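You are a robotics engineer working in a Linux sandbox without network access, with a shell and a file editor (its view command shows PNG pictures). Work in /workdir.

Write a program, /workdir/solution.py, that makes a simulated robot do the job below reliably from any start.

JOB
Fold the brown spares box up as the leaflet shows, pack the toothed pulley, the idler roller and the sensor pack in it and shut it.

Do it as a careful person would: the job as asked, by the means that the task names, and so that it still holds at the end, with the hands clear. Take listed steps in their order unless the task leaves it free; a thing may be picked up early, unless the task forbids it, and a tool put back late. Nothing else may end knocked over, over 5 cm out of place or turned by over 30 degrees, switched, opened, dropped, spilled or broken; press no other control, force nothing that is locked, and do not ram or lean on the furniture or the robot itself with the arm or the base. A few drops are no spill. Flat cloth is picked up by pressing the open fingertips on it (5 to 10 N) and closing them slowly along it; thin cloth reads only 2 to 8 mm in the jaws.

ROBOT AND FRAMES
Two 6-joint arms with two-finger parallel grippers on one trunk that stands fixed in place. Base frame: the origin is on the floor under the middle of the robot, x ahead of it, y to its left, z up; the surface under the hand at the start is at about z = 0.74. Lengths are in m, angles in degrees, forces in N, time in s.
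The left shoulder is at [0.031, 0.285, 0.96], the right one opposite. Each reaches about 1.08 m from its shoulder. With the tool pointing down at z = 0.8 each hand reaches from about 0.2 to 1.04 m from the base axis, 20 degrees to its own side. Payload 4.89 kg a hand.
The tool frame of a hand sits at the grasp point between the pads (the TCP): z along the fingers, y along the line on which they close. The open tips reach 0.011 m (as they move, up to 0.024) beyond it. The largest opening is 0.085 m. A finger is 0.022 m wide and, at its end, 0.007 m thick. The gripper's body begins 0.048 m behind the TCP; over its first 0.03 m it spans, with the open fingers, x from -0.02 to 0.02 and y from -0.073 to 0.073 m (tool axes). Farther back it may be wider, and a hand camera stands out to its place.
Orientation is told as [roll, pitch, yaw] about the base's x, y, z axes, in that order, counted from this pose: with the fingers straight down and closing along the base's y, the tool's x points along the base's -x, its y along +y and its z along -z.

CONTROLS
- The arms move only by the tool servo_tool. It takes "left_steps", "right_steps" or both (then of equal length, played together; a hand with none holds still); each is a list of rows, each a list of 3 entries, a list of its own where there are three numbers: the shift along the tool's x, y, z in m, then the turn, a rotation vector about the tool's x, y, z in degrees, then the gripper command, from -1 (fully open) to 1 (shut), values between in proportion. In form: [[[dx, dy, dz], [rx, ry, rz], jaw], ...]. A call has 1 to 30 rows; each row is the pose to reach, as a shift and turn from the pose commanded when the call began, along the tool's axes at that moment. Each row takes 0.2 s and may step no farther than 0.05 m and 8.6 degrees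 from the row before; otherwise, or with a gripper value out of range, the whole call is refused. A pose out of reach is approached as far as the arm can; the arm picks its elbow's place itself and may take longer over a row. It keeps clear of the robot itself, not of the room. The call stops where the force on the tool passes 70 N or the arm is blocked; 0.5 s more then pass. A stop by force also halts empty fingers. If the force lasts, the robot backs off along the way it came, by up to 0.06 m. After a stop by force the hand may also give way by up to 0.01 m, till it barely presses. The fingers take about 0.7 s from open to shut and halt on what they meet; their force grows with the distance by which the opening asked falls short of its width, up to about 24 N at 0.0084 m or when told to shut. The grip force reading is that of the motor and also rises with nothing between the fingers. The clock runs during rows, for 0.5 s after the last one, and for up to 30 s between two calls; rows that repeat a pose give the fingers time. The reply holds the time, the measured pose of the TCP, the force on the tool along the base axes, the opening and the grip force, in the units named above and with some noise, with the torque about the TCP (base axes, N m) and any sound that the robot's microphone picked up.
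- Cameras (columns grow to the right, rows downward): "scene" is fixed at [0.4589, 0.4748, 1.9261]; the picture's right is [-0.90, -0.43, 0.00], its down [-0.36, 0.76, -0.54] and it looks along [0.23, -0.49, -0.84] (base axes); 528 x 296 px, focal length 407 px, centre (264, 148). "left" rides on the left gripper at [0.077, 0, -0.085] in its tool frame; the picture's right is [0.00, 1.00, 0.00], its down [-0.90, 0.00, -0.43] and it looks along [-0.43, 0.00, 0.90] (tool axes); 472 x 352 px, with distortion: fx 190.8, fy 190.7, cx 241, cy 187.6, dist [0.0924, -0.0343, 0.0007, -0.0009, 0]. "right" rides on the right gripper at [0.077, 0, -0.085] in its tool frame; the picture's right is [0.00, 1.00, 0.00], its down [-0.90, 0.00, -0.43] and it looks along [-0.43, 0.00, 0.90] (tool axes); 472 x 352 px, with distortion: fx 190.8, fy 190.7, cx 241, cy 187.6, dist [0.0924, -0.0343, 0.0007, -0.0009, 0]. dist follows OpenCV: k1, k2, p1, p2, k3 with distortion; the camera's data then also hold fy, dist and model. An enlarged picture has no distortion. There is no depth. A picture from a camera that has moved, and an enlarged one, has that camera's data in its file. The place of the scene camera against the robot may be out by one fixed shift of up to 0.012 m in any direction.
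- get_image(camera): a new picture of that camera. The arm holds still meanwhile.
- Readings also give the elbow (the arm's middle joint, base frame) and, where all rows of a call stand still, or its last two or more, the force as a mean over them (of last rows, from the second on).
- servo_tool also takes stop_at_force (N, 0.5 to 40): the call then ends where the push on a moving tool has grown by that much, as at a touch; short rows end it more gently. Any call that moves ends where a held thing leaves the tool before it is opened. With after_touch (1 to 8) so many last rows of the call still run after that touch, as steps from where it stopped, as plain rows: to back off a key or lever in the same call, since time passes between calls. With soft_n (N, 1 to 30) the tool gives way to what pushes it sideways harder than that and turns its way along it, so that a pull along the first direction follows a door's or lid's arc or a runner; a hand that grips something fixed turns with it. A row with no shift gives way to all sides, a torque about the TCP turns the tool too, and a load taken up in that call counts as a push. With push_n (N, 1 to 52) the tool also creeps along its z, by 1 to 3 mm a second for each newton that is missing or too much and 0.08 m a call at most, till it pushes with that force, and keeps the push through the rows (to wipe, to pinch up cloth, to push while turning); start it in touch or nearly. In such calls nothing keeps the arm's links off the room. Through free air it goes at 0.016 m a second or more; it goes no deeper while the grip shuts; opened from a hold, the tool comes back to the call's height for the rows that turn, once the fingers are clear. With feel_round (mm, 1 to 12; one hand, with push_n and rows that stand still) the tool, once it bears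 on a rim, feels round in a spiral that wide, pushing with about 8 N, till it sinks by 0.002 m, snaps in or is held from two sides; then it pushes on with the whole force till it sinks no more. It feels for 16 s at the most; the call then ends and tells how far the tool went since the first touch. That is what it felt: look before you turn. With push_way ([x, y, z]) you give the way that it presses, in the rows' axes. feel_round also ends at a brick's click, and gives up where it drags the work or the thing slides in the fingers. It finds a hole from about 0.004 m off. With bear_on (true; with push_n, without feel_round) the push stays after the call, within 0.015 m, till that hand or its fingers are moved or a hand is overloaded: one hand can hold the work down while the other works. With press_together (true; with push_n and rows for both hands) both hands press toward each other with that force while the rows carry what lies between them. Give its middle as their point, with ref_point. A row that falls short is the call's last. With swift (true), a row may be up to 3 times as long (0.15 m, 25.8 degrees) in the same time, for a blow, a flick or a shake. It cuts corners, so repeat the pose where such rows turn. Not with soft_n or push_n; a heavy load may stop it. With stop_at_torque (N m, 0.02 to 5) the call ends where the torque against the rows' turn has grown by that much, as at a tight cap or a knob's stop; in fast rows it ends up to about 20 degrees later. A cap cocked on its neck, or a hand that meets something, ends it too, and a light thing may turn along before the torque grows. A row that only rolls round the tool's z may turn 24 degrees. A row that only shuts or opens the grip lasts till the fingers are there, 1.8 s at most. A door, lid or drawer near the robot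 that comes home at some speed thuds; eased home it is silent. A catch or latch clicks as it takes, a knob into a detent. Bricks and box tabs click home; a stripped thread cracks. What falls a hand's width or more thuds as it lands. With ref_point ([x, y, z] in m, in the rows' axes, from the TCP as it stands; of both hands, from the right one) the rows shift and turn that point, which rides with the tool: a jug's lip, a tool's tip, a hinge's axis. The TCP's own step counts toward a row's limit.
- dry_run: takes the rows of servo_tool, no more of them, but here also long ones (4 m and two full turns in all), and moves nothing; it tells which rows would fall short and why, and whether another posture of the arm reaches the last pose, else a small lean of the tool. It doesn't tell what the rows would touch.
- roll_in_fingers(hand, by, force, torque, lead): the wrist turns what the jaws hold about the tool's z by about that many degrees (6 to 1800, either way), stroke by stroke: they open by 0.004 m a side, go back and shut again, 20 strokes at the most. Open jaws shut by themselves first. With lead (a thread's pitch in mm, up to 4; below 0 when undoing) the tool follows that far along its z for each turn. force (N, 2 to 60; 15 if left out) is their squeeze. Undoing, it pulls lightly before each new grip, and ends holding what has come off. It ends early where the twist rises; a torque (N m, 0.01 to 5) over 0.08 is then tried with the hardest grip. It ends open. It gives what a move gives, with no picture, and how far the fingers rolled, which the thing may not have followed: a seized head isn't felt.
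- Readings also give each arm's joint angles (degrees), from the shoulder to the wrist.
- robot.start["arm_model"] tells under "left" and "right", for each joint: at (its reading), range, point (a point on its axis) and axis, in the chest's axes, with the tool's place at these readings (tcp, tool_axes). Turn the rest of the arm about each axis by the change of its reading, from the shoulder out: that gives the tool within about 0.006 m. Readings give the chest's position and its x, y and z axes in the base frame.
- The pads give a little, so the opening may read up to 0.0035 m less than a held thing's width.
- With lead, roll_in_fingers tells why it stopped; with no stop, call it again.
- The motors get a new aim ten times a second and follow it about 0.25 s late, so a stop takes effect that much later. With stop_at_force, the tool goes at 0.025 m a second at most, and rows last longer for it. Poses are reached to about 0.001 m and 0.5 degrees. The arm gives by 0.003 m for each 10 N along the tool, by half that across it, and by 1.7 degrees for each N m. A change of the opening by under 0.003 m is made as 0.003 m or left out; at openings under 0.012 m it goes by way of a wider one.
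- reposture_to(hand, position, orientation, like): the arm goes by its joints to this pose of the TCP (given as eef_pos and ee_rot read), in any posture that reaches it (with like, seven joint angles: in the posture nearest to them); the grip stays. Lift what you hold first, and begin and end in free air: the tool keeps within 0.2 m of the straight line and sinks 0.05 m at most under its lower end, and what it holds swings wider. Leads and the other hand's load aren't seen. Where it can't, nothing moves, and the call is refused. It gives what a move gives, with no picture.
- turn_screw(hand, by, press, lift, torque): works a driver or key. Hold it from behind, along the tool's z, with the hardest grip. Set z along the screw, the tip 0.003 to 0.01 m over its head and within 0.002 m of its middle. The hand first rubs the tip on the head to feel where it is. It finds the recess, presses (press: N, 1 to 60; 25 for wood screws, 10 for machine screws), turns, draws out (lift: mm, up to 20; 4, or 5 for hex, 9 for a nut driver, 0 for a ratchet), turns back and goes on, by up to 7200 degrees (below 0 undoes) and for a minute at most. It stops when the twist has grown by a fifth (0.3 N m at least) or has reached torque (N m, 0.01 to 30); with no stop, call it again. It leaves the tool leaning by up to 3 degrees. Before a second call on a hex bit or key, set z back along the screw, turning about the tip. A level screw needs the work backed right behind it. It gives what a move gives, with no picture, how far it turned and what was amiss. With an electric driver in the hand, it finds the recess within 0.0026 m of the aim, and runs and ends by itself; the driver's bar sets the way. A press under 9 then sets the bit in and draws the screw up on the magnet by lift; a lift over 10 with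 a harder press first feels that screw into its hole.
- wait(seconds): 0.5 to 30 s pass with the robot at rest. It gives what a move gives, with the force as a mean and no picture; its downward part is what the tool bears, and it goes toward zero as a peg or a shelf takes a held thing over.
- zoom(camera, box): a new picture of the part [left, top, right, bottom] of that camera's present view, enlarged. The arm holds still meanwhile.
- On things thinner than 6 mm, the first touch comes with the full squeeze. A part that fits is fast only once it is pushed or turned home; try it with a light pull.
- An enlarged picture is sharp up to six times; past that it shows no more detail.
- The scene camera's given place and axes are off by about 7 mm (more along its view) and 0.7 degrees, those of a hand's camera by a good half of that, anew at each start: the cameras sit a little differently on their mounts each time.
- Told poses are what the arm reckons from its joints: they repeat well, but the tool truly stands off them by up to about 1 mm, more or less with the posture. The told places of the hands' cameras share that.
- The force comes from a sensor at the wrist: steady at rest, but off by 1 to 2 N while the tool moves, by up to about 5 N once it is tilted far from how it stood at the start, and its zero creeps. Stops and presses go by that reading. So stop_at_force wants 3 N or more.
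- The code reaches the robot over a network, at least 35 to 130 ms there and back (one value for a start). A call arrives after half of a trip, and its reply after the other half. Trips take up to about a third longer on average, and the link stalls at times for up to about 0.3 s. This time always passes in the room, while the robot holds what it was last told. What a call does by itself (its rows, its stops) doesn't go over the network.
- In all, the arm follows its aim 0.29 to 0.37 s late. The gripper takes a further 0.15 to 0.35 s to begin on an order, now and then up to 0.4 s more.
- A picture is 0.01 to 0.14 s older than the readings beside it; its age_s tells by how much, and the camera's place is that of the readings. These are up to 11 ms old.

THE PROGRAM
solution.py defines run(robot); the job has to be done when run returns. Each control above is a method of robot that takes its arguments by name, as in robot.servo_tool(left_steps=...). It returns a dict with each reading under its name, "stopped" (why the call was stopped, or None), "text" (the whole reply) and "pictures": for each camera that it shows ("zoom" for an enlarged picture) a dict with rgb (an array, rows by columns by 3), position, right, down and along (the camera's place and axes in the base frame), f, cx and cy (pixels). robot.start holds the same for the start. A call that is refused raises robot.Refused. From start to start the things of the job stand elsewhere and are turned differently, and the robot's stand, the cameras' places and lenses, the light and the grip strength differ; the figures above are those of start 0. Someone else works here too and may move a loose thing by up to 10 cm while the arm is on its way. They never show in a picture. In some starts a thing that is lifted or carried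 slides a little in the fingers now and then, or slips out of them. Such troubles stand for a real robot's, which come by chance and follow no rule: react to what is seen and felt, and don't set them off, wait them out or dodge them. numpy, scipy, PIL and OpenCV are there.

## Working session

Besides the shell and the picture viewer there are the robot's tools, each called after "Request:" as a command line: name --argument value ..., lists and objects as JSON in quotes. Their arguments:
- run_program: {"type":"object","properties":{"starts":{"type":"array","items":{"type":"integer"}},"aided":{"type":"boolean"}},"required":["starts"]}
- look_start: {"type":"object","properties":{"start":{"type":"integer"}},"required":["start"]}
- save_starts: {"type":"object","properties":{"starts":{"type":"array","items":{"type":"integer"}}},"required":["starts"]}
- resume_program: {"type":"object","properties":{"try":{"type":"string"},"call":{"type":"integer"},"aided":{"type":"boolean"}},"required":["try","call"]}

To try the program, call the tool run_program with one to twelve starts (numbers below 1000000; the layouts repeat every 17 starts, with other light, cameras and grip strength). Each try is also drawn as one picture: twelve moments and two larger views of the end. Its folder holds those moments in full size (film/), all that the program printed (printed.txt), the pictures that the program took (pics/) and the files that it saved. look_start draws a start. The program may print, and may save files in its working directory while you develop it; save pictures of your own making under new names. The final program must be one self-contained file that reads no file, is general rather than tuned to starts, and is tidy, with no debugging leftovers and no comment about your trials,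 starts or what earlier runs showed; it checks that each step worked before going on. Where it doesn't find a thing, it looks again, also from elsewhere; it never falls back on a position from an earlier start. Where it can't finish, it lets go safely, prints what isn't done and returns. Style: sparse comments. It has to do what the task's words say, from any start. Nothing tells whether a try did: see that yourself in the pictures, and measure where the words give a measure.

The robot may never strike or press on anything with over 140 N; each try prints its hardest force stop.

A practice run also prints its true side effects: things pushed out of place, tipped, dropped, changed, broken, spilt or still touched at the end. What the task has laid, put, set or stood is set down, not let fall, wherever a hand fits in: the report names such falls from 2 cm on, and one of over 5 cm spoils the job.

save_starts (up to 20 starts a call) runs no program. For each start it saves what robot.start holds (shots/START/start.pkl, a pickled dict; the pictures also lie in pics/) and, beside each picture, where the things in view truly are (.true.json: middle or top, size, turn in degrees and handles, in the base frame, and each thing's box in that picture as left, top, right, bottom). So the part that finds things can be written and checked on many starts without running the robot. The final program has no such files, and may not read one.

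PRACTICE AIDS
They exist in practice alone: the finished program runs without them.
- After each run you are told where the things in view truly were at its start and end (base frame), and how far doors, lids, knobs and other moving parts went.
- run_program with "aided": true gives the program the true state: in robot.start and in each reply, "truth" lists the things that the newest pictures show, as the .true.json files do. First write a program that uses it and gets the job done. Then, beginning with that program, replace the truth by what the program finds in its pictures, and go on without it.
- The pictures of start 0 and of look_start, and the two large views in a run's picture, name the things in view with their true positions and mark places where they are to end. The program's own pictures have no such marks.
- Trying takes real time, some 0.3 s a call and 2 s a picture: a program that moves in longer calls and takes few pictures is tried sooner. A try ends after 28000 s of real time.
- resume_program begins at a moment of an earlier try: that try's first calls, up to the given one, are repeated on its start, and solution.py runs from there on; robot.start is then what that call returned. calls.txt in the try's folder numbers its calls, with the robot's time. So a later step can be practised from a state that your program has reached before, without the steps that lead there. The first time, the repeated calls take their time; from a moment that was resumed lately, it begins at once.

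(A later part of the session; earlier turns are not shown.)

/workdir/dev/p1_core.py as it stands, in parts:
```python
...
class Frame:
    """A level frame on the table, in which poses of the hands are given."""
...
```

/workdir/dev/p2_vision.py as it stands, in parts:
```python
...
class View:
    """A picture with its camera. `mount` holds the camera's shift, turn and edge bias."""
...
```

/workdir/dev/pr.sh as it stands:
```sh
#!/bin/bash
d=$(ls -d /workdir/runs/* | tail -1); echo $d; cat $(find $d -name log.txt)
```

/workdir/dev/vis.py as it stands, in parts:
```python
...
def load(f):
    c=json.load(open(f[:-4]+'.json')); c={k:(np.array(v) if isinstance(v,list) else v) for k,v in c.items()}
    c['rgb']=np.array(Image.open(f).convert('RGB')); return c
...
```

```bash
cd /workdir && dev/pr.sh | awk '/^#(1[0-3][0-9]|[0-9][0-9]?) /' | grep -E 'drag|feel' | cut -c1-200; echo; dev/pr.sh | sed -n '/== fold in the far back ear$/,/== fold in the far front ear$/p' | cut -c1-200
```

```text
#33 47s drag:717<bring_to_station:965 R[  -1.1 -229.8   18. ] F[0.4 0.  0.3] g0   right joints allow a turn about the tool's z of: [180.0, -160.0]
#34 49s drag:717<bring_to_station:965 L[-0.1 29.5 18. ] F[-1.2  0.2 -0.2] g0   left joints allow a turn about the tool's z of: [110.0, -230.0]
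#36 54s drag:720<bring_to_station:965 L[ 0.1 29.4  6.3] F[-1.  -0.4  0.5] g0  STOP stopped in row 12 (left hand): the force on the tool changed left joints allow a turn about the tool's z of: [110.0, 
#38 58s drag:720<bring_to_station:965 R[  -0.8 -229.9    3. ] F[ 0.3 -0.3  0.8] g0  STOP stopped in row 14 (right hand): the force on the tool change right joints allow a turn about the tool's z of: [
#39 59s drag:724<bring_to_station:965 L[ 0.1 29.4  6.2] F[-1.3  0.   3. ] g0 R[  -0.5 -229.9    2.6] F[-1.2 -0.6  4.7] g0   left joints allow a turn about the tool's z of: [110.0, -230.0] | right join
#40 63s drag:725<bring_to_station:965 L[-79.3  46.7   5.9] F[-1.5 -1.5  5.4] g0 R[-127.6 -208.8    2.9] F[ 2.1 -3.   6. ] g0 box[-64.3  10.7]   left joints allow a turn about the tool's z of: [110.0, 
#41 64s drag:727<bring_to_station:965 L[-78.7  47.5  10.3] F[-0.4 -0.  -1. ] g0 R[-127.5 -208.     6.6] F[-0.1 -0.4 -0.6] g0   left joints allow a turn about the tool's z of: [110.0, -230.0] | right j
#42 65s drag:727<bring_to_station:965 L[-78.9  47.6  18.6] F[-1.3  0.1 -0.8] g0 R[-127.6 -208.    15.7] F[ 0.   0.1 -0.3] g0   left joints allow a turn about the tool's z of: [110.0, -230.0] | right j
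#43 66s drag:727<bring_to_station:965 L[-78.9  47.4 114.5] F[-1.5 -0.1 -0.6] g0 R[-127.8 -207.7  110.8] F[-0.2  0.2 -0.3] g0   left joints allow a turn about the tool's z of: [110.0, -230.0] | right j
#48 72s drag:717<bring_to_station:965 R[   0.1 -229.5   18.1] F[-0.3  0.3  0. ] g0 box[-0.9  0.4]   right joints allow a turn about the tool's z of: [190.0, -160.0]
#49 74s drag:717<bring_to_station:965 L[-0.  30.4 18. ] F[-0.9  0.3 -0.5] g0   left joints allow a turn about the tool's z of: [110.0, -230.0]
#51 78s drag:720<bring_to_station:965 L[ 0.  29.9  6.4] F[-0.8 -0.3  0.6] g0  STOP stopped in row 11 (left hand): the force on the tool changed left joints allow a turn about the tool's z of: [110.0, 
#53 83s drag:720<bring_to_station:965 R[  -0.1 -229.6    3.1] F[-0.  -0.3  1.7] g0  STOP stopped in row 13 (right hand): the force on the tool change right joints allow a turn about the tool's z of: [
#54 84s drag:724<bring_to_station:965 L[-0.  29.9  6.2] F[-1.3  0.3  3.2] g0 R[  -0.1 -229.6    2.8] F[-0.6 -0.2  4.3] g0   left joints allow a turn about the tool's z of: [110.0, -230.0] | right join
#55 87s drag:725<bring_to_station:965 L[-19.1  34.9   6.3] F[-1.  -1.4  4.7] g0 R[ -42.1 -224.8    2.7] F[-1.2 -2.7  7.1] g0 box[-17.7   2.9]   left joints allow a turn about the tool's z of: [110.0, 
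#56 88s drag:727<bring_to_station:965 L[-19.1  34.9   9.9] F[-1.3 -0.2 -1. ] g0 R[ -41.3 -224.     6.4] F[-0.  -0.5 -0.5] g0   left joints allow a turn about the tool's z of: [110.0, -230.0] | right j
#57 90s drag:727<bring_to_station:965 L[-19.1  35.1  19.3] F[-1.  -0.2 -0.8] g0 R[ -41.8 -223.    15.7] F[-0.  -0.4  0.1] g0   left joints allow a turn about the tool's z of: [110.0, -230.0] | right j
#58 91s drag:727<bring_to_station:965 L[-18.9  34.9 114.3] F[-0.9  0.1 -1.1] g0 R[ -41.8 -223.7  110.9] F[-0.2  0.3 -0.2] g0   left joints allow a turn about the tool's z of: [110.0, -230.0] | right j
#63 96s drag:717<bring_to_station:965 R[  -0.4 -230.4   17.9] F[ 0.5 -0.1 -0.2] g0 box[-1.3  0. ]   right joints allow a turn about the tool's z of: [190.0, -160.0]
#64 99s drag:717<bring_to_station:965 L[-0.3 29.6 19. ] F[-1.   0.2 -0.1] g0   left joints allow a turn about the tool's z of: [110.0, -230.0]
#66 103s drag:720<bring_to_station:965 L[-0.2 30.2  6.3] F[-0.6 -0.7  0. ] g0  STOP stopped in row 12 (left hand): the force on the tool changed left joints allow a turn about the tool's z of: [110.0,
#68 107s drag:720<bring_to_station:965 R[   0.1 -230.3    3.3] F[0.1 0.3 2. ] g0  STOP stopped in row 13 (right hand): the force on the tool change right joints allow a turn about the tool's z of: [19
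#69 108s drag:724<bring_to_station:965 L[-0.3 30.2  6.2] F[-1.5 -0.   3.5] g0 R[   0.  -230.3    3. ] F[ 0.4 -1.2  5. ] g0   left joints allow a turn about the tool's z of: [110.0, -230.0] | right joi
#70 112s drag:725<bring_to_station:965 L[-3.9 31.6  6.2] F[-1.4 -1.9  3.7] g0 R[ -15.7 -228.3    2.7] F[ 1.  -3.   5.3] g0 box[-5.2  1.2]   left joints allow a turn about the tool's z of: [110.0, -230
#71 113s drag:727<bring_to_station:965 L[-4.  31.7 10.1] F[-1.2 -0.2 -0.8] g0 R[ -16.4 -227.6    6.8] F[-0.1 -0.2  0.2] g0   left joints allow a turn about the tool's z of: [110.0, -230.0] | right joi
#72 114s drag:727<bring_to_station:965 L[-3.9 31.8 19. ] F[-0.9  0.3 -1.2] g0 R[ -16.6 -227.6   16. ] F[ 0.2 -0.   0.1] g0   left joints allow a turn about the tool's z of: [110.0, -230.0] | right joi
#73 115s drag:727<bring_to_station:965 L[ -4.5  32.2 114.8] F[-0.8 -0.1 -1.1] g0 R[ -16.6 -227.6  111.7] F[-0.3 -0.5  0.2] g0   left joints allow a turn about the tool's z of: [110.0, -230.0] | right 
#92 141s feel_table:651<gauge:663 L[ -0.2 110.   13.5] F[-0.2 -0.2 -0.2] g0   left joints allow a turn about the tool's z of: [200.0, -140.0]
#94 146s feel_table:653<gauge:663 L[ -0.1 110.    3.5] F[0.  0.1 0.8] g0  STOP stopped in row 14 (left hand): the force on the tool changed left joints allow a turn about the tool's z of: [200.0, -140
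#95 147s feel_table:656<gauge:663 L[ -0.2 109.8  16.6] F[-0.5 -0.1 -0.6] g0   left joints allow a turn about the tool's z of: [200.0, -140.0]
#96 149s rise:595<feel_table:657 L[ -0.4 110.  108.3] F[ 0.2  0.1 -0.5] g0   left joints allow a turn about the tool's z of: [200.0, -140.0]
#103 162s feel_table:651<gauge:663 R[   0.5 -109.9   14.5] F[ 0.4 -0.2  0.5] g0 box[ 4.4 -8.6]   right joints allow a turn about the tool's z of: [170.0, -170.0]
#105 167s feel_table:653<gauge:663 R[   0.6 -109.7    2.7] F[0.3 0.1 1.2] g0  STOP stopped in row 15 (right hand): the force on the tool change right joints allow a turn about the tool's z of: [170.0,
#106 168s feel_table:656<gauge:663 R[   0.5 -109.4   16.8] F[ 0.5  0.3 -0.4] g0   right joints allow a turn about the tool's z of: [170.0, -170.0]
#107 169s rise:595<feel_table:657 R[   0.2 -109.5  108.9] F[ 0.1 -0.4  0.1] g0   right joints allow a turn about the tool's z of: [170.0, -170.0]

== fold in the far back ear
#218 360s release:769<hold:733 L[-36.6  56.1  13.4] F[-1.4  0.8 -1.5] g0 box[-2.5  1.2]   left joints allow a turn about the tool's z of: [210.0, -130.0]
#219 362s rise:595<release:771 L[-36.5  57.   98.7] F[-1.8  0.9 -1.5] g0   left joints allow a turn about the tool's z of: [210.0, -130.0]
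#220 364s rise:595<look:679 R[   0.2 -120.   169.3] F[ 0.1  0.3 -0.6] g85   right joints allow a turn about the tool's z of: [260.0, -80.0]
#221 364s look:680<hold:736 R[   0.5 -119.9  170.3] F[-0.2  0.7 -0.2] g85   right joints allow a turn about the tool's z of: [260.0, -80.0]
  fit_box [ 560.5 -152.5  740.9] 1.8 err[-0.5 -1.4 -0.2] NS=88/87 NF=-18/-19 NB=-19/-18 FS=88/86 FF=-14/-13 FB=-13/-13
#224 367s hover:751<bear_on:755 L[  0.4  40.6 100.7] F[-1.7  0.4 -1.5] g0   left joints allow a turn about the tool's z of: [200.0, -140.0]
#225 368s bear_on:756<hold:740 L[ 0.1 40.5 18.6] F[-1.2 -0.1 -1. ] g0   left joints allow a turn about the tool's z of: [200.0, -140.0]
#226 370s bear_on:757<hold:740 L[ 0.3 40.7  7.7] F[-0.9  0.2 -0.7] g0   left joints allow a turn about the tool's z of: [200.0, -140.0]
#227 372s bear_on:759<hold:740 L[ 0.6 40.6  2.2] F[-5.6  3.4 20. ] g0   left joints allow a turn about the tool's z of: [200.0, -140.0]
#228 374s bear_on:764<hold:740 L[ 0.6 40.5  2.2] F[-3.8  0.9 19.6] g0   left joints allow a turn about the tool's z of: [200.0, -140.0]
#229 375s bear_on:764<hold:740 L[ 0.6 40.5  2.1] F[-0.4  0.2 20.6] g0   left joints allow a turn about the tool's z of: [200.0, -140.0]
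#230 376s rise:595<look:679 R[   0.8 -120.5  170.5] F[ 0.1  0.6 -0.2] g85   right joints allow a turn about the tool's z of: [260.0, -80.0]
#231 377s look:680<hold:741 R[  -0.2 -120.6  170.1] F[-0.1  0.1  0.1] g85   right joints allow a turn about the tool's z of: [260.0, -80.0]
#232 378s view:586<look:681 L[ 0.6 40.5  2.1] F[-0.1  0.  20.6] g0   
  fit_box [ 560.4 -152.1  740.9] 1.8 err[-0.7 -1.1 -0.2] NS=88/87 NF=-19/-19 NB=-19/-18 FS=87/86 FF=-15/-13 FB=-13/-13
#234 382s fold_ear:1101<act:1396 R[ 123.4 -104.2   24.8] F[0.3 0.9 0.4] g0 box[-1.8  0.3]   right joints allow a turn about the tool's z of: [170.0, -170.0]
#235 386s fold_ear:1102<act:1396 R[ 68.  -61.5  30.2] F[ -0.6 -11.1   2.6] g0 FB=89 FS=88 box[-18.7  36.8]   right joints allow a turn about the tool's z of: [170.0, -180.0]
#236 392s fold_ear:1103<act:1396 L[ 0.8 43.1  1.9] F[-0.6  7.5 19.5] g0 R[ 68.5 -61.   30.2] F[ 0.3 -9.7  2.5] g0 box[-18.7  37.8]   
#237 395s fold_ear:1104<act:1396 R[  74.1 -107.9  103.4] F[ 0.1  0.4 -1. ] g0 FB=51 FS=86 box[-18.7  36.8]   right joints allow a turn about the tool's z of: [170.0, -170.0]
#238 396s rise:595<look:679 R[  74.1 -108.2  109. ] F[ 0.2 -0.2 -0.2] g0   right joints allow a turn about the tool's z of: [170.0, -170.0]
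#239 399s look:680<fold_ear:1106 R[  -0.7 -119.5  169.6] F[ 0.9 -0.6 -0.7] g85   right joints allow a turn about the tool's z of: [260.0, -80.0]
#240 400s view:586<look:681 L[ 0.8 42.7  2. ] F[-0.3  6.2 19.3] g0   
  fold_by_outline far side 108 true 86.5
  ear_by_fluting far back ear 118 true 51.1
== fold in the far back ear -> True #241 NB=-18 FB=51 NS=87 FS=86 NF=-18 FF=-13
== fold in the near back ear
#242 402s rise:595<look:679 R[  -0.5 -119.5  169.7] F[ 0.7 -0.5 -0.6] g85   right joints allow a turn about the tool's z of: [260.0, -80.0]
#243 403s look:680<hold:741 R[  -0.  -120.3  170. ] F[ 0.5 -0.8  0.3] g85   right joints allow a turn about the tool's z of: [260.0, -80.0]
#244 404s view:586<look:681 L[ 0.8 42.5  2. ] F[-0.7  5.9 19.2] g0   
  fit_box NONE
  search_box [ 548.4 -116.1  740.9] -1 err[ 5.3 -1.2 -2.2]
  fit_box [ 542.4 -115.7  740.9] 0.7 err[-0.6 -0.7 -0.3] NS=88/87 NF=-19/-18 NB=-19/-18 FS=88/86 FF=-18/-13 FB=89/51
#246 405s rise:595<look:679 R[  19.6 -156.9  169.9] F[ 0.5 -0.7  0.3] g85 box[-1.9 -0.2]   right joints allow a turn about the tool's z of: [260.0, -80.0]
#247 406s look:680<hold:741 R[   0.1 -120.2  170.6] F[ 0.5  0.2 -0.4] g85   right joints allow a turn about the tool's z of: [260.0, -90.0]
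#248 408s view:586<look:681 L[17.5  5.8  2. ] F[-0.5  5.4 19.2] g0   
  fit_box [ 542.6 -115.8  740.9] 0.7 err[-0.4 -0.8 -0.3] NS=88/87 NF=-19/-18 NB=-18/-18 FS=88/86 FF=-15/-13 FB=89/51
#250 412s fold_ear:1101<act:1396 R[-124.1 -103.8   25.4] F[0.4 0.6 0.5] g0   right joints allow a turn about the tool's z of: [160.0, -180.0]
#251 416s fold_ear:1102<act:1396 R[-68.1 -57.6  30.2] F[ 0.3 -0.8  0.1] g0 NB=153 NS=74 box[6.  8.9]   right joints allow a turn about the tool's z of: [160.0, -190.0]
#252 421s fold_ear:1103<act:1396 L[18.1  6.4  2.1] F[ 1.4  6.6 19.3] g0   
#253 424s fold_ear:1104<act:1396 R[ -74.2 -107.9  103.4] F[-0.1  0.  -0.7] g0 NB=90   right joints allow a turn about the tool's z of: [160.0, -180.0]
#254 426s rise:595<look:679 R[ -74.4 -107.5  108.9] F[ 0.4 -0.3 -0.3] g0   right joints allow a turn about the tool's z of: [160.0, -180.0]
#255 429s look:680<fold_ear:1106 R[   0.3 -120.2  169.9] F[-0.5  0.2 -0.7] g85   right joints allow a turn about the tool's z of: [260.0, -90.0]
#256 430s view:586<look:681 L[17.8  6.1  2.1] F[ 1.2  5.8 19.2] g0   
  fold_by_outline near side 85 true 74.0
  ear_by_fluting near back ear nan true 89.9
== fold in the near back ear -> False #257 NB=90 FB=51 NS=74 FS=86 NF=-18 FF=-13
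== fold in the near back ear
#258 431s rise:595<look:679 R[   0.1 -119.3  169.9] F[-0.6  0.1 -0.8] g85   right joints allow a turn about the tool's z of: [260.0, -90.0]
#259 432s look:680<hold:741 R[   0.6 -120.2  170.5] F[0.  0.7 0.1] g85   right joints allow a turn about the tool's z of: [260.0, -90.0]
#260 433s view:586<look:681 L[17.8  6.   2.1] F[ 0.9  5.5 19.3] g0   
  fit_box [ 549.9 -107.   740.9] 0.3 err[-1.1 -1.   0.3] NS=75/74 NF=-20/-18 NB=88/90 FS=88/86 FF=-15/-13 FB=88/51
#262 437s fold_ear:1101<act:1396 R[-125.3 -105.9   24.7] F[0.1 0.6 0.3] g0 box[-1.4 -0.9]   right joints allow a turn about the tool's z of: [160.0, -180.0]
#263 441s fold_ear:1102<act:1396 R[-69.3 -59.1  29.5] F[ 0.9 -0.2 -0.1] g0 NB=151   right joints allow a turn about the tool's z of: [160.0, -190.0]
#264 447s fold_ear:1103<act:1396 L[10.2 -3.2  2.1] F[ 0.7  4.1 19.1] g0 box[-2.4 -0.9]   
#265 450s fold_ear:1104<act:1396 R[ -74.9 -109.1  102.8] F[ 1.  -0.  -0.7] g0 NB=90   right joints allow a turn about the tool's z of: [160.0, -180.0]
#266 451s rise:595<look:679 R[ -74.9 -109.8  109.5] F[-0.4  0.8 -0.5] g0   right joints allow a turn about the tool's z of: [160.0, -180.0]
#267 454s look:680<fold_ear:1106 R[  -0.3 -119.9  170. ] F[0.4 0.9 0.6] g85   right joints allow a turn about the tool's z of: [250.0, -90.0]
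#268 455s view:586<look:681 L[10.1 -3.4  2.1] F[ 0.4  3.8 19.1] g0   
  fold_by_outline near side 76 true 74.9
  ear_by_fluting near back ear 90 true 89.9
== fold in the near back ear -> True #269 NB=90 FB=51 NS=75 FS=86 NF=-18 FF=-13
== fold in the far front ear
```

```bash
cd /workdir && for r in 023 030 034; do echo "--- $r"; awk '/^def run/,0' runs/${r}_start3/solution.py | head -70; done; grep -n -A28 'def fold_ear\|def ear' runs/030_start3/solution.py | head -60
```

```text
--- 023
def run(robot):
    b=Bot(robot); b.frame(); P=b.pose
    b.go('right',P((0,-100,200),90,(0,0),-1))
    b.call('get_image',camera='right')
    for sx,name in ((-1,'RS'),(1,'LS')):
        b.frame()
        hold_at(b,'left',(-sx*35,55),(-sx*10,25),bias=(-sx*5,0)); sh(b,'hold','left')
        H,u=(sx*91.5,-15),(sx,0)
        lift(b,'right',H,u,53,90,name)
        b.frame()
        b.go('right',P((sx*165,-15,90)),P((sx*165,-15,8)))
        b.call('get_image',camera='right')
        sweep(b,'right',H,u,53,18,156,0,11); b.call('wait',seconds=6); sh(b,'top','right',name,name[0]+'F',name[0]+'B')
        sweep(b,'right',H,u,53,156,65,0,11); sh(b,'rel','right',name,name[0]+'F',name[0]+'B')
        b.shift('right',(0,0,70)); b.go('right',P((0,-140,160)))
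        if sx<0: unhold(b,'left')
    b.frame(); b.call('get_image',camera='right')
    unhold(b,'left'); b.frame(); hold_at(b,'left',(0,40),(0,25),n=20)
    ear(b,'right',1,-1,85,155,'LB','LS')
    ear(b,'right',-1,-1,85,155,'RB','RS')
    b.go('right',P((0,-140,160)))
    unhold(b,'left',150); b.go('left',P((0,150,170)))
    b.frame(); hold_at(b,'right',(0,-40),(0,-25),n=30)
    b.call('get_image',camera='left'); h='left'
    ear(b,'left',1,1,80,155,'LF','LS')
    ear(b,'left',-1,1,80,155,'RF','RS')
    N=('FW','WT','IW','LS','RS','LF','RF')
    for sx in (1,-1):
        b.go(h,P((sx*145,60,110),0,(0,10)),P((sx*145,60,35),0,(0,10)))
        sweep(b,h,(sx*91.5,60),(sx,0),53,60,93,0,11,lean=(0,10))
        b.go(h,P((sx*130,60,42),0,(0,10)),P((sx*130,60,110),0,(0,10)))
    b.call('wait',seconds=0.5); b.show('ears done'); b.frame()
    front_lift(b,h,N)
    b.call('get_image',camera='left');b.call('wait',seconds=0.5); b.show('lifted'); b.frame()
    roll(b,h,N)
    b.call('get_image',camera='left'); b.call('get_image',camera='right'); b.call('wait',seconds=0.5); b.show('end')
--- 030
def run(robot):
    b=Bot(robot); b.call('get_image',camera='left'); b.frame(); P=b.pose; h='left'
    N=('FW','WT','IW','LS','RS','RF')
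    K=lambda y,z,ln=0:P((0,y,z),0,(0,ln),1,(0,-7))
    def pt(fw,d=12):
        a,c,e=np.radians([fw,fw+10,fw+45]); return V(86.5,1.4)+53*V(np.cos(a),np.sin(a))+6.8*V(np.cos(c),np.sin(c))+d*V(np.cos(e),np.sin(e))+1.4*V(np.sin(e),-np.cos(e))
    b.go(h,K(150,80),K(*(pt(47)+(8,0))),step=0.02)
    b.go(h,*[K(*pt(f)) for f in np.linspace(47,88,6)],step=0.005); sh(b,'up',h,*N)
    for y,z,ln in ((75,66,-5),(72,60,-10),(71,55,-15),(71,50,-15),(71,46,-15)):
        r=b.go(h,K(y,z,ln),step=0.002); sh(b,f"p{y},{z}",h,*N)
        if r['stopped'] or b.F(h)[2]>30: break
    b.press(h,(0,0,-1),32,rows=10); sh(b,'iron',h,*N)
    b.call('get_image',camera='left')
    r=b.call('wait',seconds=4); sh(b,'dwell',h,*N)
    b.shift(h,(0,0,20),step=0.005); b.sync(h); sh(b,'off',h,*N)
    b.go(h,K(110,85),P((0,150,80),0,(0,0),J(40)),step=0.02); b.call('get_image',camera='left');b.call('wait',seconds=0.5); sh(b,'free',h,*N)
--- 034
def run(robot):
    b=Bot(robot); b.call('get_image',camera='left'); b.frame(); P=b.pose; h='left'
    N=('FW','WT','IW','LS','RS','RF')
    O=lambda y,z,o,ln=0:P((0,y,z),0,(0,ln),J(o),(0,o/2))
    go=lambda *w,**k:gox(b,h,*w,**k)
    b.go(h,O(150,90,75,25),O(135,34,75,25),step=0.02)
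    b.go(h,*[O(88.5+45*np.cos(t),1.4+45*np.sin(t),75,25) for t in np.radians(np.linspace(52,89,5))],step=0.006); sh(b,'up',h,*N)
    b.go(h,O(89,46,36,25),step=0.002);b.go(h,O(89,46,36,25)); sh(b,'narrow',h,*N)
    for z,ln,o in ((41,3,36),(30,0,36),(20,0,36),(12,0,36),(11,0,28),(11,0,22),(12,0,16),(12,0,12)):
        r=go(O(89,z,o,ln),step=0.003); sh(b,f"p{z} {b.last['left_opening']}",h,*N)
        if r['stopped'] or b.F(h)[2]>25: return
    b.call('get_image',camera='left')
    r=go(P((0,83.5,12),0,(0,0),1)); sh(b,f"shut {b.last['left_opening']}",h,*N)
    r=go(P((0,83.5,8),0,(0,0),1),step=0.002); sh(b,f"down {b.last['left_opening']}",h,*N)
    go(P((0,83,10),0,(0,0),J(30))); b.call('wait',seconds=1); sh(b,'open',h,*N)
    b.call('get_image',camera='left');b.call('wait',seconds=0.5); b.show('end')
126:def ear_pose(b,sx,sy,side,e,h=26,r=33,yaw=0):
127-    t=np.radians(side); e=np.radians(e)
128-    up=V(sx*np.cos(t),0,np.sin(t)); inn=V(-sx*np.sin(t),0,np.cos(t)); fw=V(0,sy,0)
129-    d=fw*np.cos(e)+inn*np.sin(e); n=fw*np.sin(e)-inn*np.cos(e)
130-    sup=1.4+9*abs(n@inn)+7*abs(n@fw)+3
131-    return b.pose(V(sx*91.5,sy*84,1.4)+up*h+d*r+n*sup,yaw,(sx*(90-side),0))
132:def ear(b,h,sx,sy,side,top,name,sname):
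133-    b.go(h,ear_pose(b,sx,sy,side,-15,100),ear_pose(b,sx,sy,side,-15))
134-    b.go(h,*[ear_pose(b,sx,sy,side,e) for e in np.linspace(-15,90,9)],step=0.008); sh(b,'ear90',h,name,sname)
135-    b.go(h,*[ear_pose(b,sx,sy,side,e) for e in np.linspace(90,top,6)],step=0.008); sh(b,'eartop',h,name,sname)
136-    b.go(h,*[ear_pose(b,sx,sy,side,e) for e in np.linspace(top,50,8)],step=0.008); sh(b,'earrel',h,name,sname)
137-    b.go(h,ear_pose(b,sx,sy,side,50,100))
138-def J(o): return 1-2*o/85
139-def front_lift(b,h,N):
140-    P=b.pose
141-    H=V(0,86.5,0);u=V(0,1,0);L=112.5
142-    Q=lambda r,z:b.pose(H+u*r+Z*z,0,u[:2]*2.5,-1,(0,42.5))
143-    b.go(h,Q(L+6,110),Q(L+6,8)); b.call('get_image',camera='left'); b.call('wait',seconds=0.5); b.sync(h)
144-    b.go(h,Q(L+5,-1),step=0.002); sh(b,'table',h,*N)
145-    b.go(h,Q(L-2,-1),step=0.002); sh(b,'edge',h,*N)
146-    n=10
147-    b.press(h,-u,n,rows=4); sh(b,'push',h,*N)
148-    a0=0
149-    for a in (3,15):
150-        t0,t1=np.radians([a0,a]); t=(t0+t1)/2
151-        d=L*(u*(np.cos(t1)-np.cos(t0))+Z*(np.sin(t1)-np.sin(t0)))
152-        b.press(h,-u*np.cos(t)-Z*np.sin(t),n,d,rows=4 if a<5 else 8); sh(b,f'a{a}',h,*N); a0=a
153-    b.go(h,*[Q(57+51*np.cos(t),51*np.sin(t)) for t in np.radians([42,52,62,72])],step=0.004); sh(b,'curl',h,*N)
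154-    b.shift(h,u*35,step=0.008); sh(b,'rel',h,*N)
155-    b.shift(h,Z*40); b.frame()
156-    K=lambda y,z,ln,o=0:P((0,y,z),0,(0,ln),J(o),(0,-o/2-7))
157-    b.go(h,K(200,70,25),K(200,8,25)); b.call('get_image',camera='left')
158-    b.go(h,K(152,8,25),step=0.006); sh(b,'under',h,*N)
159-    for lo,hi in ((7,20),(20,45),(45,70),(70,92)):
160-        b.go(h,*[K(86.5+63*np.cos(np.radians(a)),1.4+63*np.sin(np.radians(a)),np.interp(a,[30,90],[25,10])) for a in np.linspace(lo,hi,5)],step=0.005); sh(b,f'up{hi}',h,*N)
--
163:def ear(b,h,sx,sy,side,top,name,sname,e0=-30):
164-    b.go(h,ear_pose(b,sx,sy,side,e0,100),ear_pose(b,sx,sy,side,e0))
165-    b.go(h,*[ear_pose(b,sx,sy,side,e) for e in np.linspace(e0,top,16)],step=0.01); b.call('wait',seconds=5); sh(b,'eartop',h,name,sname)
166-    b.go(h,*[ear_pose(b,sx,sy,side,e) for e in np.linspace(top,70,8)],ear_pose(b,sx,sy,side,70,100),step=0.02); sh(b,'earrel',h,name,sname)
167-def roll(b,h,N,fw=87):
168-    P=b.pose
169-    K=lambda y,z,ln,o=0:P((0,y,z),0,(0,ln),J(o),(0,-o/2-7))
170-    def pt(fw,th,d=36):
171-        fw,th=np.radians([fw,fw+th]); return V(86.5,1.4)+53*V(np.cos(fw),np.sin(fw))+8*V(np.cos(fw+.4),np.sin(fw+.4))+d*V(np.cos(th),np.sin(th))+1.4*V(np.sin(th),-np.cos(th))
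172-    for seg in (((50,40),(70,48),(fw-1,56)),((fw,65),(fw,78),(fw,90))):
173-        b.go(h,*[K(*pt(*k),0,40) for k in seg],step=0.005); sh(b,f'roll{seg[-1]}',h,*N)
174-    b.call('get_image',camera='left')
175-    for th in (110,130,145,160,170,180):
176-        y,z=pt(fw,th,30); o=max(92-y,11)
177-        b.go(h,P((0,y+o/2,z),0,(0,0),J(o)),step=0.003); sh(b,f"pinch{th} {b.last['left_opening']}",h,*N)
178-        if b.F(h)[2]>25: break
179-    else:
180-        b.go(h,P((0,83,32),0,(0,0),1)); b.call('wait',seconds=2); sh(b,f"shut {b.last['left_opening']}",h,*N)
181-def iron(b,h,N):
182-    P=b.pose
183-    b.go(h,P((0,84,33),0,(0,0),J(14)),P((0,90,36),0,(0,0),J(40)),P((0,105,45),0,(0,0),J(75)),step=0.004)
184-    b.go(h,P((0,105,85),0,(0,0),J(75)),P((0,135,90),0,(0,20),1),step=0.02); b.call('get_image',camera='left'); b.call('wait',seconds=0.5); sh(b,'free',h,*N)
185-    def ridge(fw,wt):
186-        fw,wt=np.radians([fw,fw+wt]); return V(86.5,1.4)+53*V(np.cos(fw),np.sin(fw))+8*V(np.cos(wt),np.sin(wt))
```

```bash
cd /workdir && cat runs/030_start3/log.txt | cut -c1-200 | head -80
```

```text
#3 up [ 0.  86.8 70.8] [-0.3  1.3  0.2] FW=88 WT=10 IW=34 LS=87 RS=89 RF=89 [0. 0.] -169.0 
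#4 p75,66 [-0.  81.5 68.7] [0.9 2.4 3.4] FW=90 WT=13 IW=40 LS=87 RS=89 RF=90 [0. 0.] -169.0 
#5 p72,60 [ 0.1 78.  65. ] [-0.1  3.8  8.8] FW=90 WT=20 IW=54 LS=87 RS=89 RF=90 [0. 0.] -169.0 
#6 p71,55 [ 0.2 76.9 62.8] [ 0.3  2.2 12.4] FW=90 WT=28 IW=60 LS=87 RS=89 RF=90 [0. 0.] -169.0 
SHORT left [-0.5  2.3 -7.7] 
#7 p71,50 [ 0.1 75.3 59.5] [ 0.6 -2.1 15.2] FW=90 WT=44 IW=60 LS=87 RS=89 RF=90 [0. 0.] -169.0 
#8 p71,46 [ 0.5 75.4 52.3] [-0.2 -6.3 23.6] FW=88 WT=88 IW=46 LS=89 RS=89 RF=89 [0. 0.] -169.0 
#9 iron [ 0.5 73.1 47.1] [-0.5 -9.4 31.3] FW=89 WT=97 IW=54 LS=90 RS=90 RF=90 [0. 0.] -169.0 
#11 dwell [ 0.5 73.2 47. ] [-0.3 -9.2 31.3] FW=89 WT=97 IW=53 LS=90 RS=90 RF=90 [0.2 1. ] -169.0 
SHORT left [ 1.2 -3.7 13.2] 
#12 off [-0.1 76.9 53.9] [ 0.5 -5.4  6.7] FW=83 WT=81 IW=39 LS=90 RS=90 RF=89 [0.2 1. ] -169.0 
#15 free [  0.2 152.5  77.5] [ 0.4 -0.8 -0.5] FW=52 WT=56 IW=32 LS=88 RS=89 RF=88 [0.2 1. ] -169.0 
```

```bash
cd /workdir && cat runs/023_start3/log.txt | cut -c1-200 | sed -n 1,60p
```

```text
#7 hold [35.6 54.3  4.6] [ 1.7 -0.8 43.7]  [0. 0.] -169.0 
#10 table [-107.7  -15.2    1.4] [ 0.8 -0.6  2.4]  [0. 0.] -169.0 
#11 edge [-101.8  -14.6    1.1] [-3.1 -0.   2.8]  [0. 0.] -169.0 
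#12 push [-101.   -15.1    0.9] [-16.   -2.    3.1]  [0. 0.] -169.0 
#13 a6 [-99.7 -15.8   4.6] [-15.4  -2.7   0.6] RS=4 [ 1.  -0.2] -169.0 
#14 a18 [-97.4 -16.4  15.1] [-16.3  -3.3  -0.3] RS=16 [ 2.  -0.4] -169.0 
#15 a34 [-89.5 -16.4  30.7] [-15.5  -2.1   5.6] RS=35 [ 2.  -0.4] -169.0 
#16 a50 [-78.5 -16.4  43. ] [-8.6  0.   4.8] RS=53 [ 2.  -0.4] -169.0 
#18 rel [-99.3 -17.2  39.1] [ 0.8 -0.2  0.1] RS=23 [ 2.  -0.4] -169.0 
#23 top [-65.9 -14.1  22.3] [-4.8 -0.2  7.8] RS=151 RF=-46 RB=-46 [0. 0.] -168.0 
#24 rel [-126.1  -14.6   38.2] [ 0.9 -0.1 -0.5] RS=88 RF=-23 RB=-23 [0. 0.] -168.0 
SHORT left [ 2.5 -0.7 19.1] 
#33 hold [-37.7  55.3   5.1] [-3.6  0.  44.7]  [0. 0.] -168.0 
#36 table [107.5 -16.    1.3] [0.3 0.5 1.5]  [0. 0.] -168.0 
#37 edge [101.4 -15.6   1.4] [ 3.3 -0.1  1. ]  [0. 0.] -168.0 
#38 push [100.6 -16.    2.6] [15.7 -2.4 -0.2]  [0. 0.] -168.0 
#39 a6 [ 98.9 -17.    8.3] [15.8 -1.9  0.6] LS=8 [-1.2 -0.8] -169.0 
#40 a18 [ 95.5 -17.4  19.2] [15.8 -2.4  1.1] LS=21 [-1.2 -0.8] -169.0 
#41 a34 [ 87.4 -17.5  33.5] [12.7 -0.9  4.5] LS=39 [-2.2 -0.6] -169.0 
#42 a50 [ 76.5 -17.4  44.1] [ 8.2 -1.4  4.3] LS=55 [-2.2 -0.6] -169.0 
#44 rel [ 97.3 -16.7  37.2] [-0.1 -0.2  0.1] LS=25 [-2.2 -0.6] -169.0 
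SHORT right [-3.3 -0.4 -7.9] 
#49 top [ 66.8 -15.3  25.8] [ 6.1  0.4 10.3] LS=147 LF=-28 LB=-28 [0. 0.] -169.0 
SHORT right [3.1 0.2 8.1] 
#50 rel [122.8 -14.7  30.3] [ 0.2 -0.   0.1] LS=87 LF=-16 LB=-16 [0. 0.] -169.0 
SHORT left [ 1.1 -0.5 19. ] 
#63 eartop [ 65.5 -61.4  29.4] [-0.9 -0.2  0.5] LB=148 LS=79 [-3.4  3.7] -169.0 
#64 earrel [  74.2 -108.3  102.8] [-0.1  0.5  0.1] LB=87 LS=77 [-2.4  3.5] -169.0 
#67 eartop [-65.8 -61.2  29.5] [ 0.5 -1.1  0. ] RB=144 RS=82 [-1.4  3.3] -169.0 
#68 earrel [ -74.2 -108.5  103.1] [ 0.1 -0.  -0.3] RB=84 RS=81 [-1.4  3.3] -169.0 
SHORT left [ 1.8 -0.6 11. ] 
#81 eartop [68.3 60.6 32. ] [-0.6 -0.2  0.2] LF=149 LS=79 [ 1.  -0.2] -169.0 
#82 earrel [ 83.  108.5 104.1] [-0.1 -1.  -0.4] LF=87 LS=77 [ 1.  -0.2] -169.0 
#85 eartop [-68.3  61.1  32.2] [ 0.9  1.  -0.1] RF=151 RS=79 [ 1.  -0.2] -169.0 
#86 earrel [-83.3 108.4 104.5] [-0.1  0.4 -0.6] RF=88 RS=78 [ 1.  -0.2] -169.0 
#93 214s ears done: L[-130.   60.  110.] F[-0.6  0.2 -1. ] R[ -0.  -40.1   2.8] F[ 0.7 -0.2 29.9] | BW=0 RB=84 LB=87 RS=89 LS=88 LID=-0 RW=0 FW=0 LW=0? WT=-0 FL=0? LF=87 IW=-0? RF=88 | box[ 1.  -0.2  
#97 table [ -0.1 161.2   2.4] [-0.7  0.1  2.2] FW=0 WT=-0 IW=-0 LS=88 RS=89 LF=87 RF=88 [0. 0.] -169.0 
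#98 edge [  0.8 154.9   2.2] [-0.   2.5  4.1] FW=0 WT=-0 IW=-0 LS=88 RS=89 LF=87 RF=88 [0. 0.] -169.0 
#99 push [  1.2 153.9   1.7] [-0.9  8.7  4.1] FW=0 WT=-0 IW=-0 LS=88 RS=89 LF=87 RF=88 [0. 0.] -169.0 
#100 a3 [  0.8 153.6   6.3] [ 2.6  6.7 -0.5] FW=2 WT=1 IW=1 LS=88 RS=89 LF=87 RF=88 [0. 0.] -169.0 
#101 a15 [  0.6 148.8  29.2] [1.9 7.1 0.6] FW=7 WT=8 IW=8 LS=88 RS=89 LF=87 RF=88 [-0.2 -1. ] -169.0 
#102 curl [  0.2 115.7  52.9] [3.2 4.5 4.1] FW=-0 WT=20 IW=56 LS=88 RS=89 LF=87 RF=88 [-0.2 -1. ] -169.0 
#103 rel [ -0.9 149.1  51.1] [-0.5 -0.5  0.2] FW=-0 WT=7 IW=25 LS=88 RS=89 LF=87 RF=88 [-0.2 -1. ] -169.0 
#107 under [  0.6 158.2   7.4] [-1.5  9.4  3.5] FW=-0 WT=18 IW=60 LS=88 RS=89 LF=87 RF=88 [0. 0.] -169.0 
#108 up20 [  0.5 151.8  20.9] [ 1.4  8.3 -0.1] FW=13 WT=20 IW=60 LS=88 RS=89 LF=87 RF=88 [0. 0.] -169.0 
#109 up45 [  0.4 136.8  44.9] [2.  5.2 0.4] FW=39 WT=17 IW=51 LS=88 RS=89 LF=87 RF=88 [0. 0.] -169.0 
#110 up70 [  0.1 113.   60.6] [1.6 3.7 1.4] FW=65 WT=14 IW=42 LS=88 RS=89 LF=87 RF=88 [0. 0.] -169.0 
#111 up92 [-0.8 89.5 65.3] [0.9 2.3 1. ] FW=88 WT=11 IW=35 LS=87 RS=89 LF=89 RF=89 [0. 0.] -169.0 
#113 rel [ -0.9 184.7  80.7] [ 0.  -0.4 -0.6] FW=47 WT=8 IW=31 LS=87 RS=89 LF=87 RF=88 [0. 0.] -169.0 
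#115 255s lifted: L[ -0.6 185.1  80.3] F[ 0.2 -0.5 -0.6] R[ -0.6 -39.8   2.7] F[-1.8 -1.3 30.5] | BW=0 RB=84 LB=87 RS=89 LS=87 LID=-0 RW=0? FW=47 LW=0? WT=8 FL=0? LF=87 IW=31 RF=88 | box[0. 0. 1.] -16
#116 roll(86, 56) [-0.4 84.8 86.3] [1.1 0.9 1. ] FW=90 WT=11 IW=39 LS=87 RS=89 LF=90 RF=90 [0. 0.] -169.0 
#117 roll(87, 90) [-1.1 74.5 67.6] [ 0.3 -0.5  3.6] FW=90 WT=19 IW=63 LS=87 RS=89 LF=90 RF=90 [0. 0.] -169.0 
#119 pinch110 0.0347 [-1.  71.5 57.4] [-0.3 -0.7  3.8] FW=90 WT=20 IW=80 LS=87 RS=89 LF=90 RF=90 [0. 0.] -169.0 
#120 pinch130 0.0318 [-1.  73.5 47.7] [-0.  -0.2  3.6] FW=90 WT=20 IW=99 LS=87 RS=89 LF=90 RF=90 [0. 0.] -169.0 
#121 pinch145 0.0255 [-1.  75.9 42.7] [ 0.1 -0.8  4.3] FW=89 WT=18 IW=115 LS=87 RS=89 LF=90 RF=90 [0. 0.] -169.0 
#122 pinch160 0.0189 [-0.8 78.5 38.2] [ 0.9 -3.4  4.1] FW=90 WT=17 IW=131 LS=88 RS=89 LF=90 RF=90 [0. 0.] -169.0 
#123 pinch170 0.0168 [-0.8 79.6 37. ] [ 1.2 -8.6  4.2] FW=90 WT=22 IW=132 LS=88 RS=89 LF=90 RF=90 [0. 0.] -169.0 
SHORT left [-0.3  7.7 -4. ] 
#124 pinch180 0.015 [-1.1 80.9 36. ] [  0.1 -14.8   2.5] FW=90 WT=29 IW=131 LS=88 RS=89 LF=90 RF=90 [0.2 1. ] -169.0 
#126 shut 0.0091 [-0.7 84.5 31.7] [ -0.9 -10.8   4.3] FW=90 WT=58 IW=122 LS=89 RS=90 LF=90 RF=90 [0.2 1. ] -169.0 
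```

```bash
cd /workdir && ls runs/043_start3 runs/043_start3/film; ls runs/043_start3/pics | head -80
```

```text
runs/043_start3:
calls.txt
dump.pkl
film
film.png
log.txt
pics
printed.txt
solution.py
state_139.pkl
state_177.pkl
state_217.pkl
state_241.pkl
state_269.pkl
state_361.pkl

runs/043_start3/film:
00_0s.png
01_25s.png
02_63s.png
03_87s.png
04_127s.png
05_158s.png
06_224s.png
07_283s.png
08_395s.png
09_498s.png
10_654s.png
11_689s.png
000_left.json
000_left.png
000_right.json
000_right.png
000_scene.json
000_scene.png
006_left.json
006_left.png
008_right.json
008_right.png
016_left.json
016_left.png
019_left.json
019_left.png
023_left.json
023_left.png
027_left.json
027_left.png
034_left.json
034_left.png
039_left.json
039_left.png
058_left.json
058_left.png
077_left.json
077_left.png
096_left.json
096_left.png
103_left.json
103_left.png
108_left.json
108_left.png
112_left.json
112_left.png
126_right.json
126_right.png
141_left.json
141_left.png
144_left.json
144_left.png
148_left.json
148_left.png
151_left.json
151_left.png
158_right.json
158_right.png
161_right.json
161_right.png
165_right.json
165_right.png
168_right.json
168_right.png
173_right.json
173_right.png
184_right.json
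184_right.png
200_right.json
200_right.png
211_right.json
211_right.png
217_right.json
217_right.png
228_right.json
228_right.png
245_right.json
245_right.png
255_right.json
255_right.png
261_right.json
261_right.png
272_right.json
272_right.png
281_right.json
281_right.png
285_right.json
285_right.png
289_right.json
289_right.png
298_right.json
298_right.png
```

```bash
cd /workdir && cat > dev/dl.py <<'EOF'
exec(open('/workdir/dev/lib.py').read())
def unpack(x):
    if isinstance(x,tuple) and x and x[0]=='view': return View(x[1],x[2])
    if isinstance(x,tuple) and x and x[0]=='frame': return Frame(*x[1:])
    if isinstance(x,list): return [unpack(y) for y in x]
    return x
def dump(run,name=None):
    out=[]
    for d in sorted(glob.glob(f'/workdir/runs/{run}*/dump.pkl')):
        out+=[(d.split('/')[-2],n,f,[unpack(x) for x in a],k,T) for n,f,a,k,T in pickle.load(open(d,'rb')) if name in (None,f)]
    return out
def sheet(ims,out,cols,sc=1):
    ims=[cv2.resize(np.uint8(i),None,fx=sc,fy=sc,interpolation=cv2.INTER_CUBIC) for i in ims]
    h=max(i.shape[0] for i in ims);w=max(i.shape[1] for i in ims)
    S=np.zeros((h*-(-len(ims)//cols),w*cols,3),np.uint8)
    for k,i in enumerate(ims): S[k//cols*h:k//cols*h+i.shape[0],k%cols*w:k%cols*w+i.shape[1]]=i
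    Image.fromarray(S).save(out)
EOF
cat > /tmp/a.py <<'EOF'
exec(open('/workdir/dev/dl.py').read())
D=dump('043','ear_by_fluting')
sheet([D[i][3][0].rgb for i in (0,2,3,4)],'/tmp/e.png',2,1.6)
EOF
python3 /tmp/a.py
```

```text
(no output)
```

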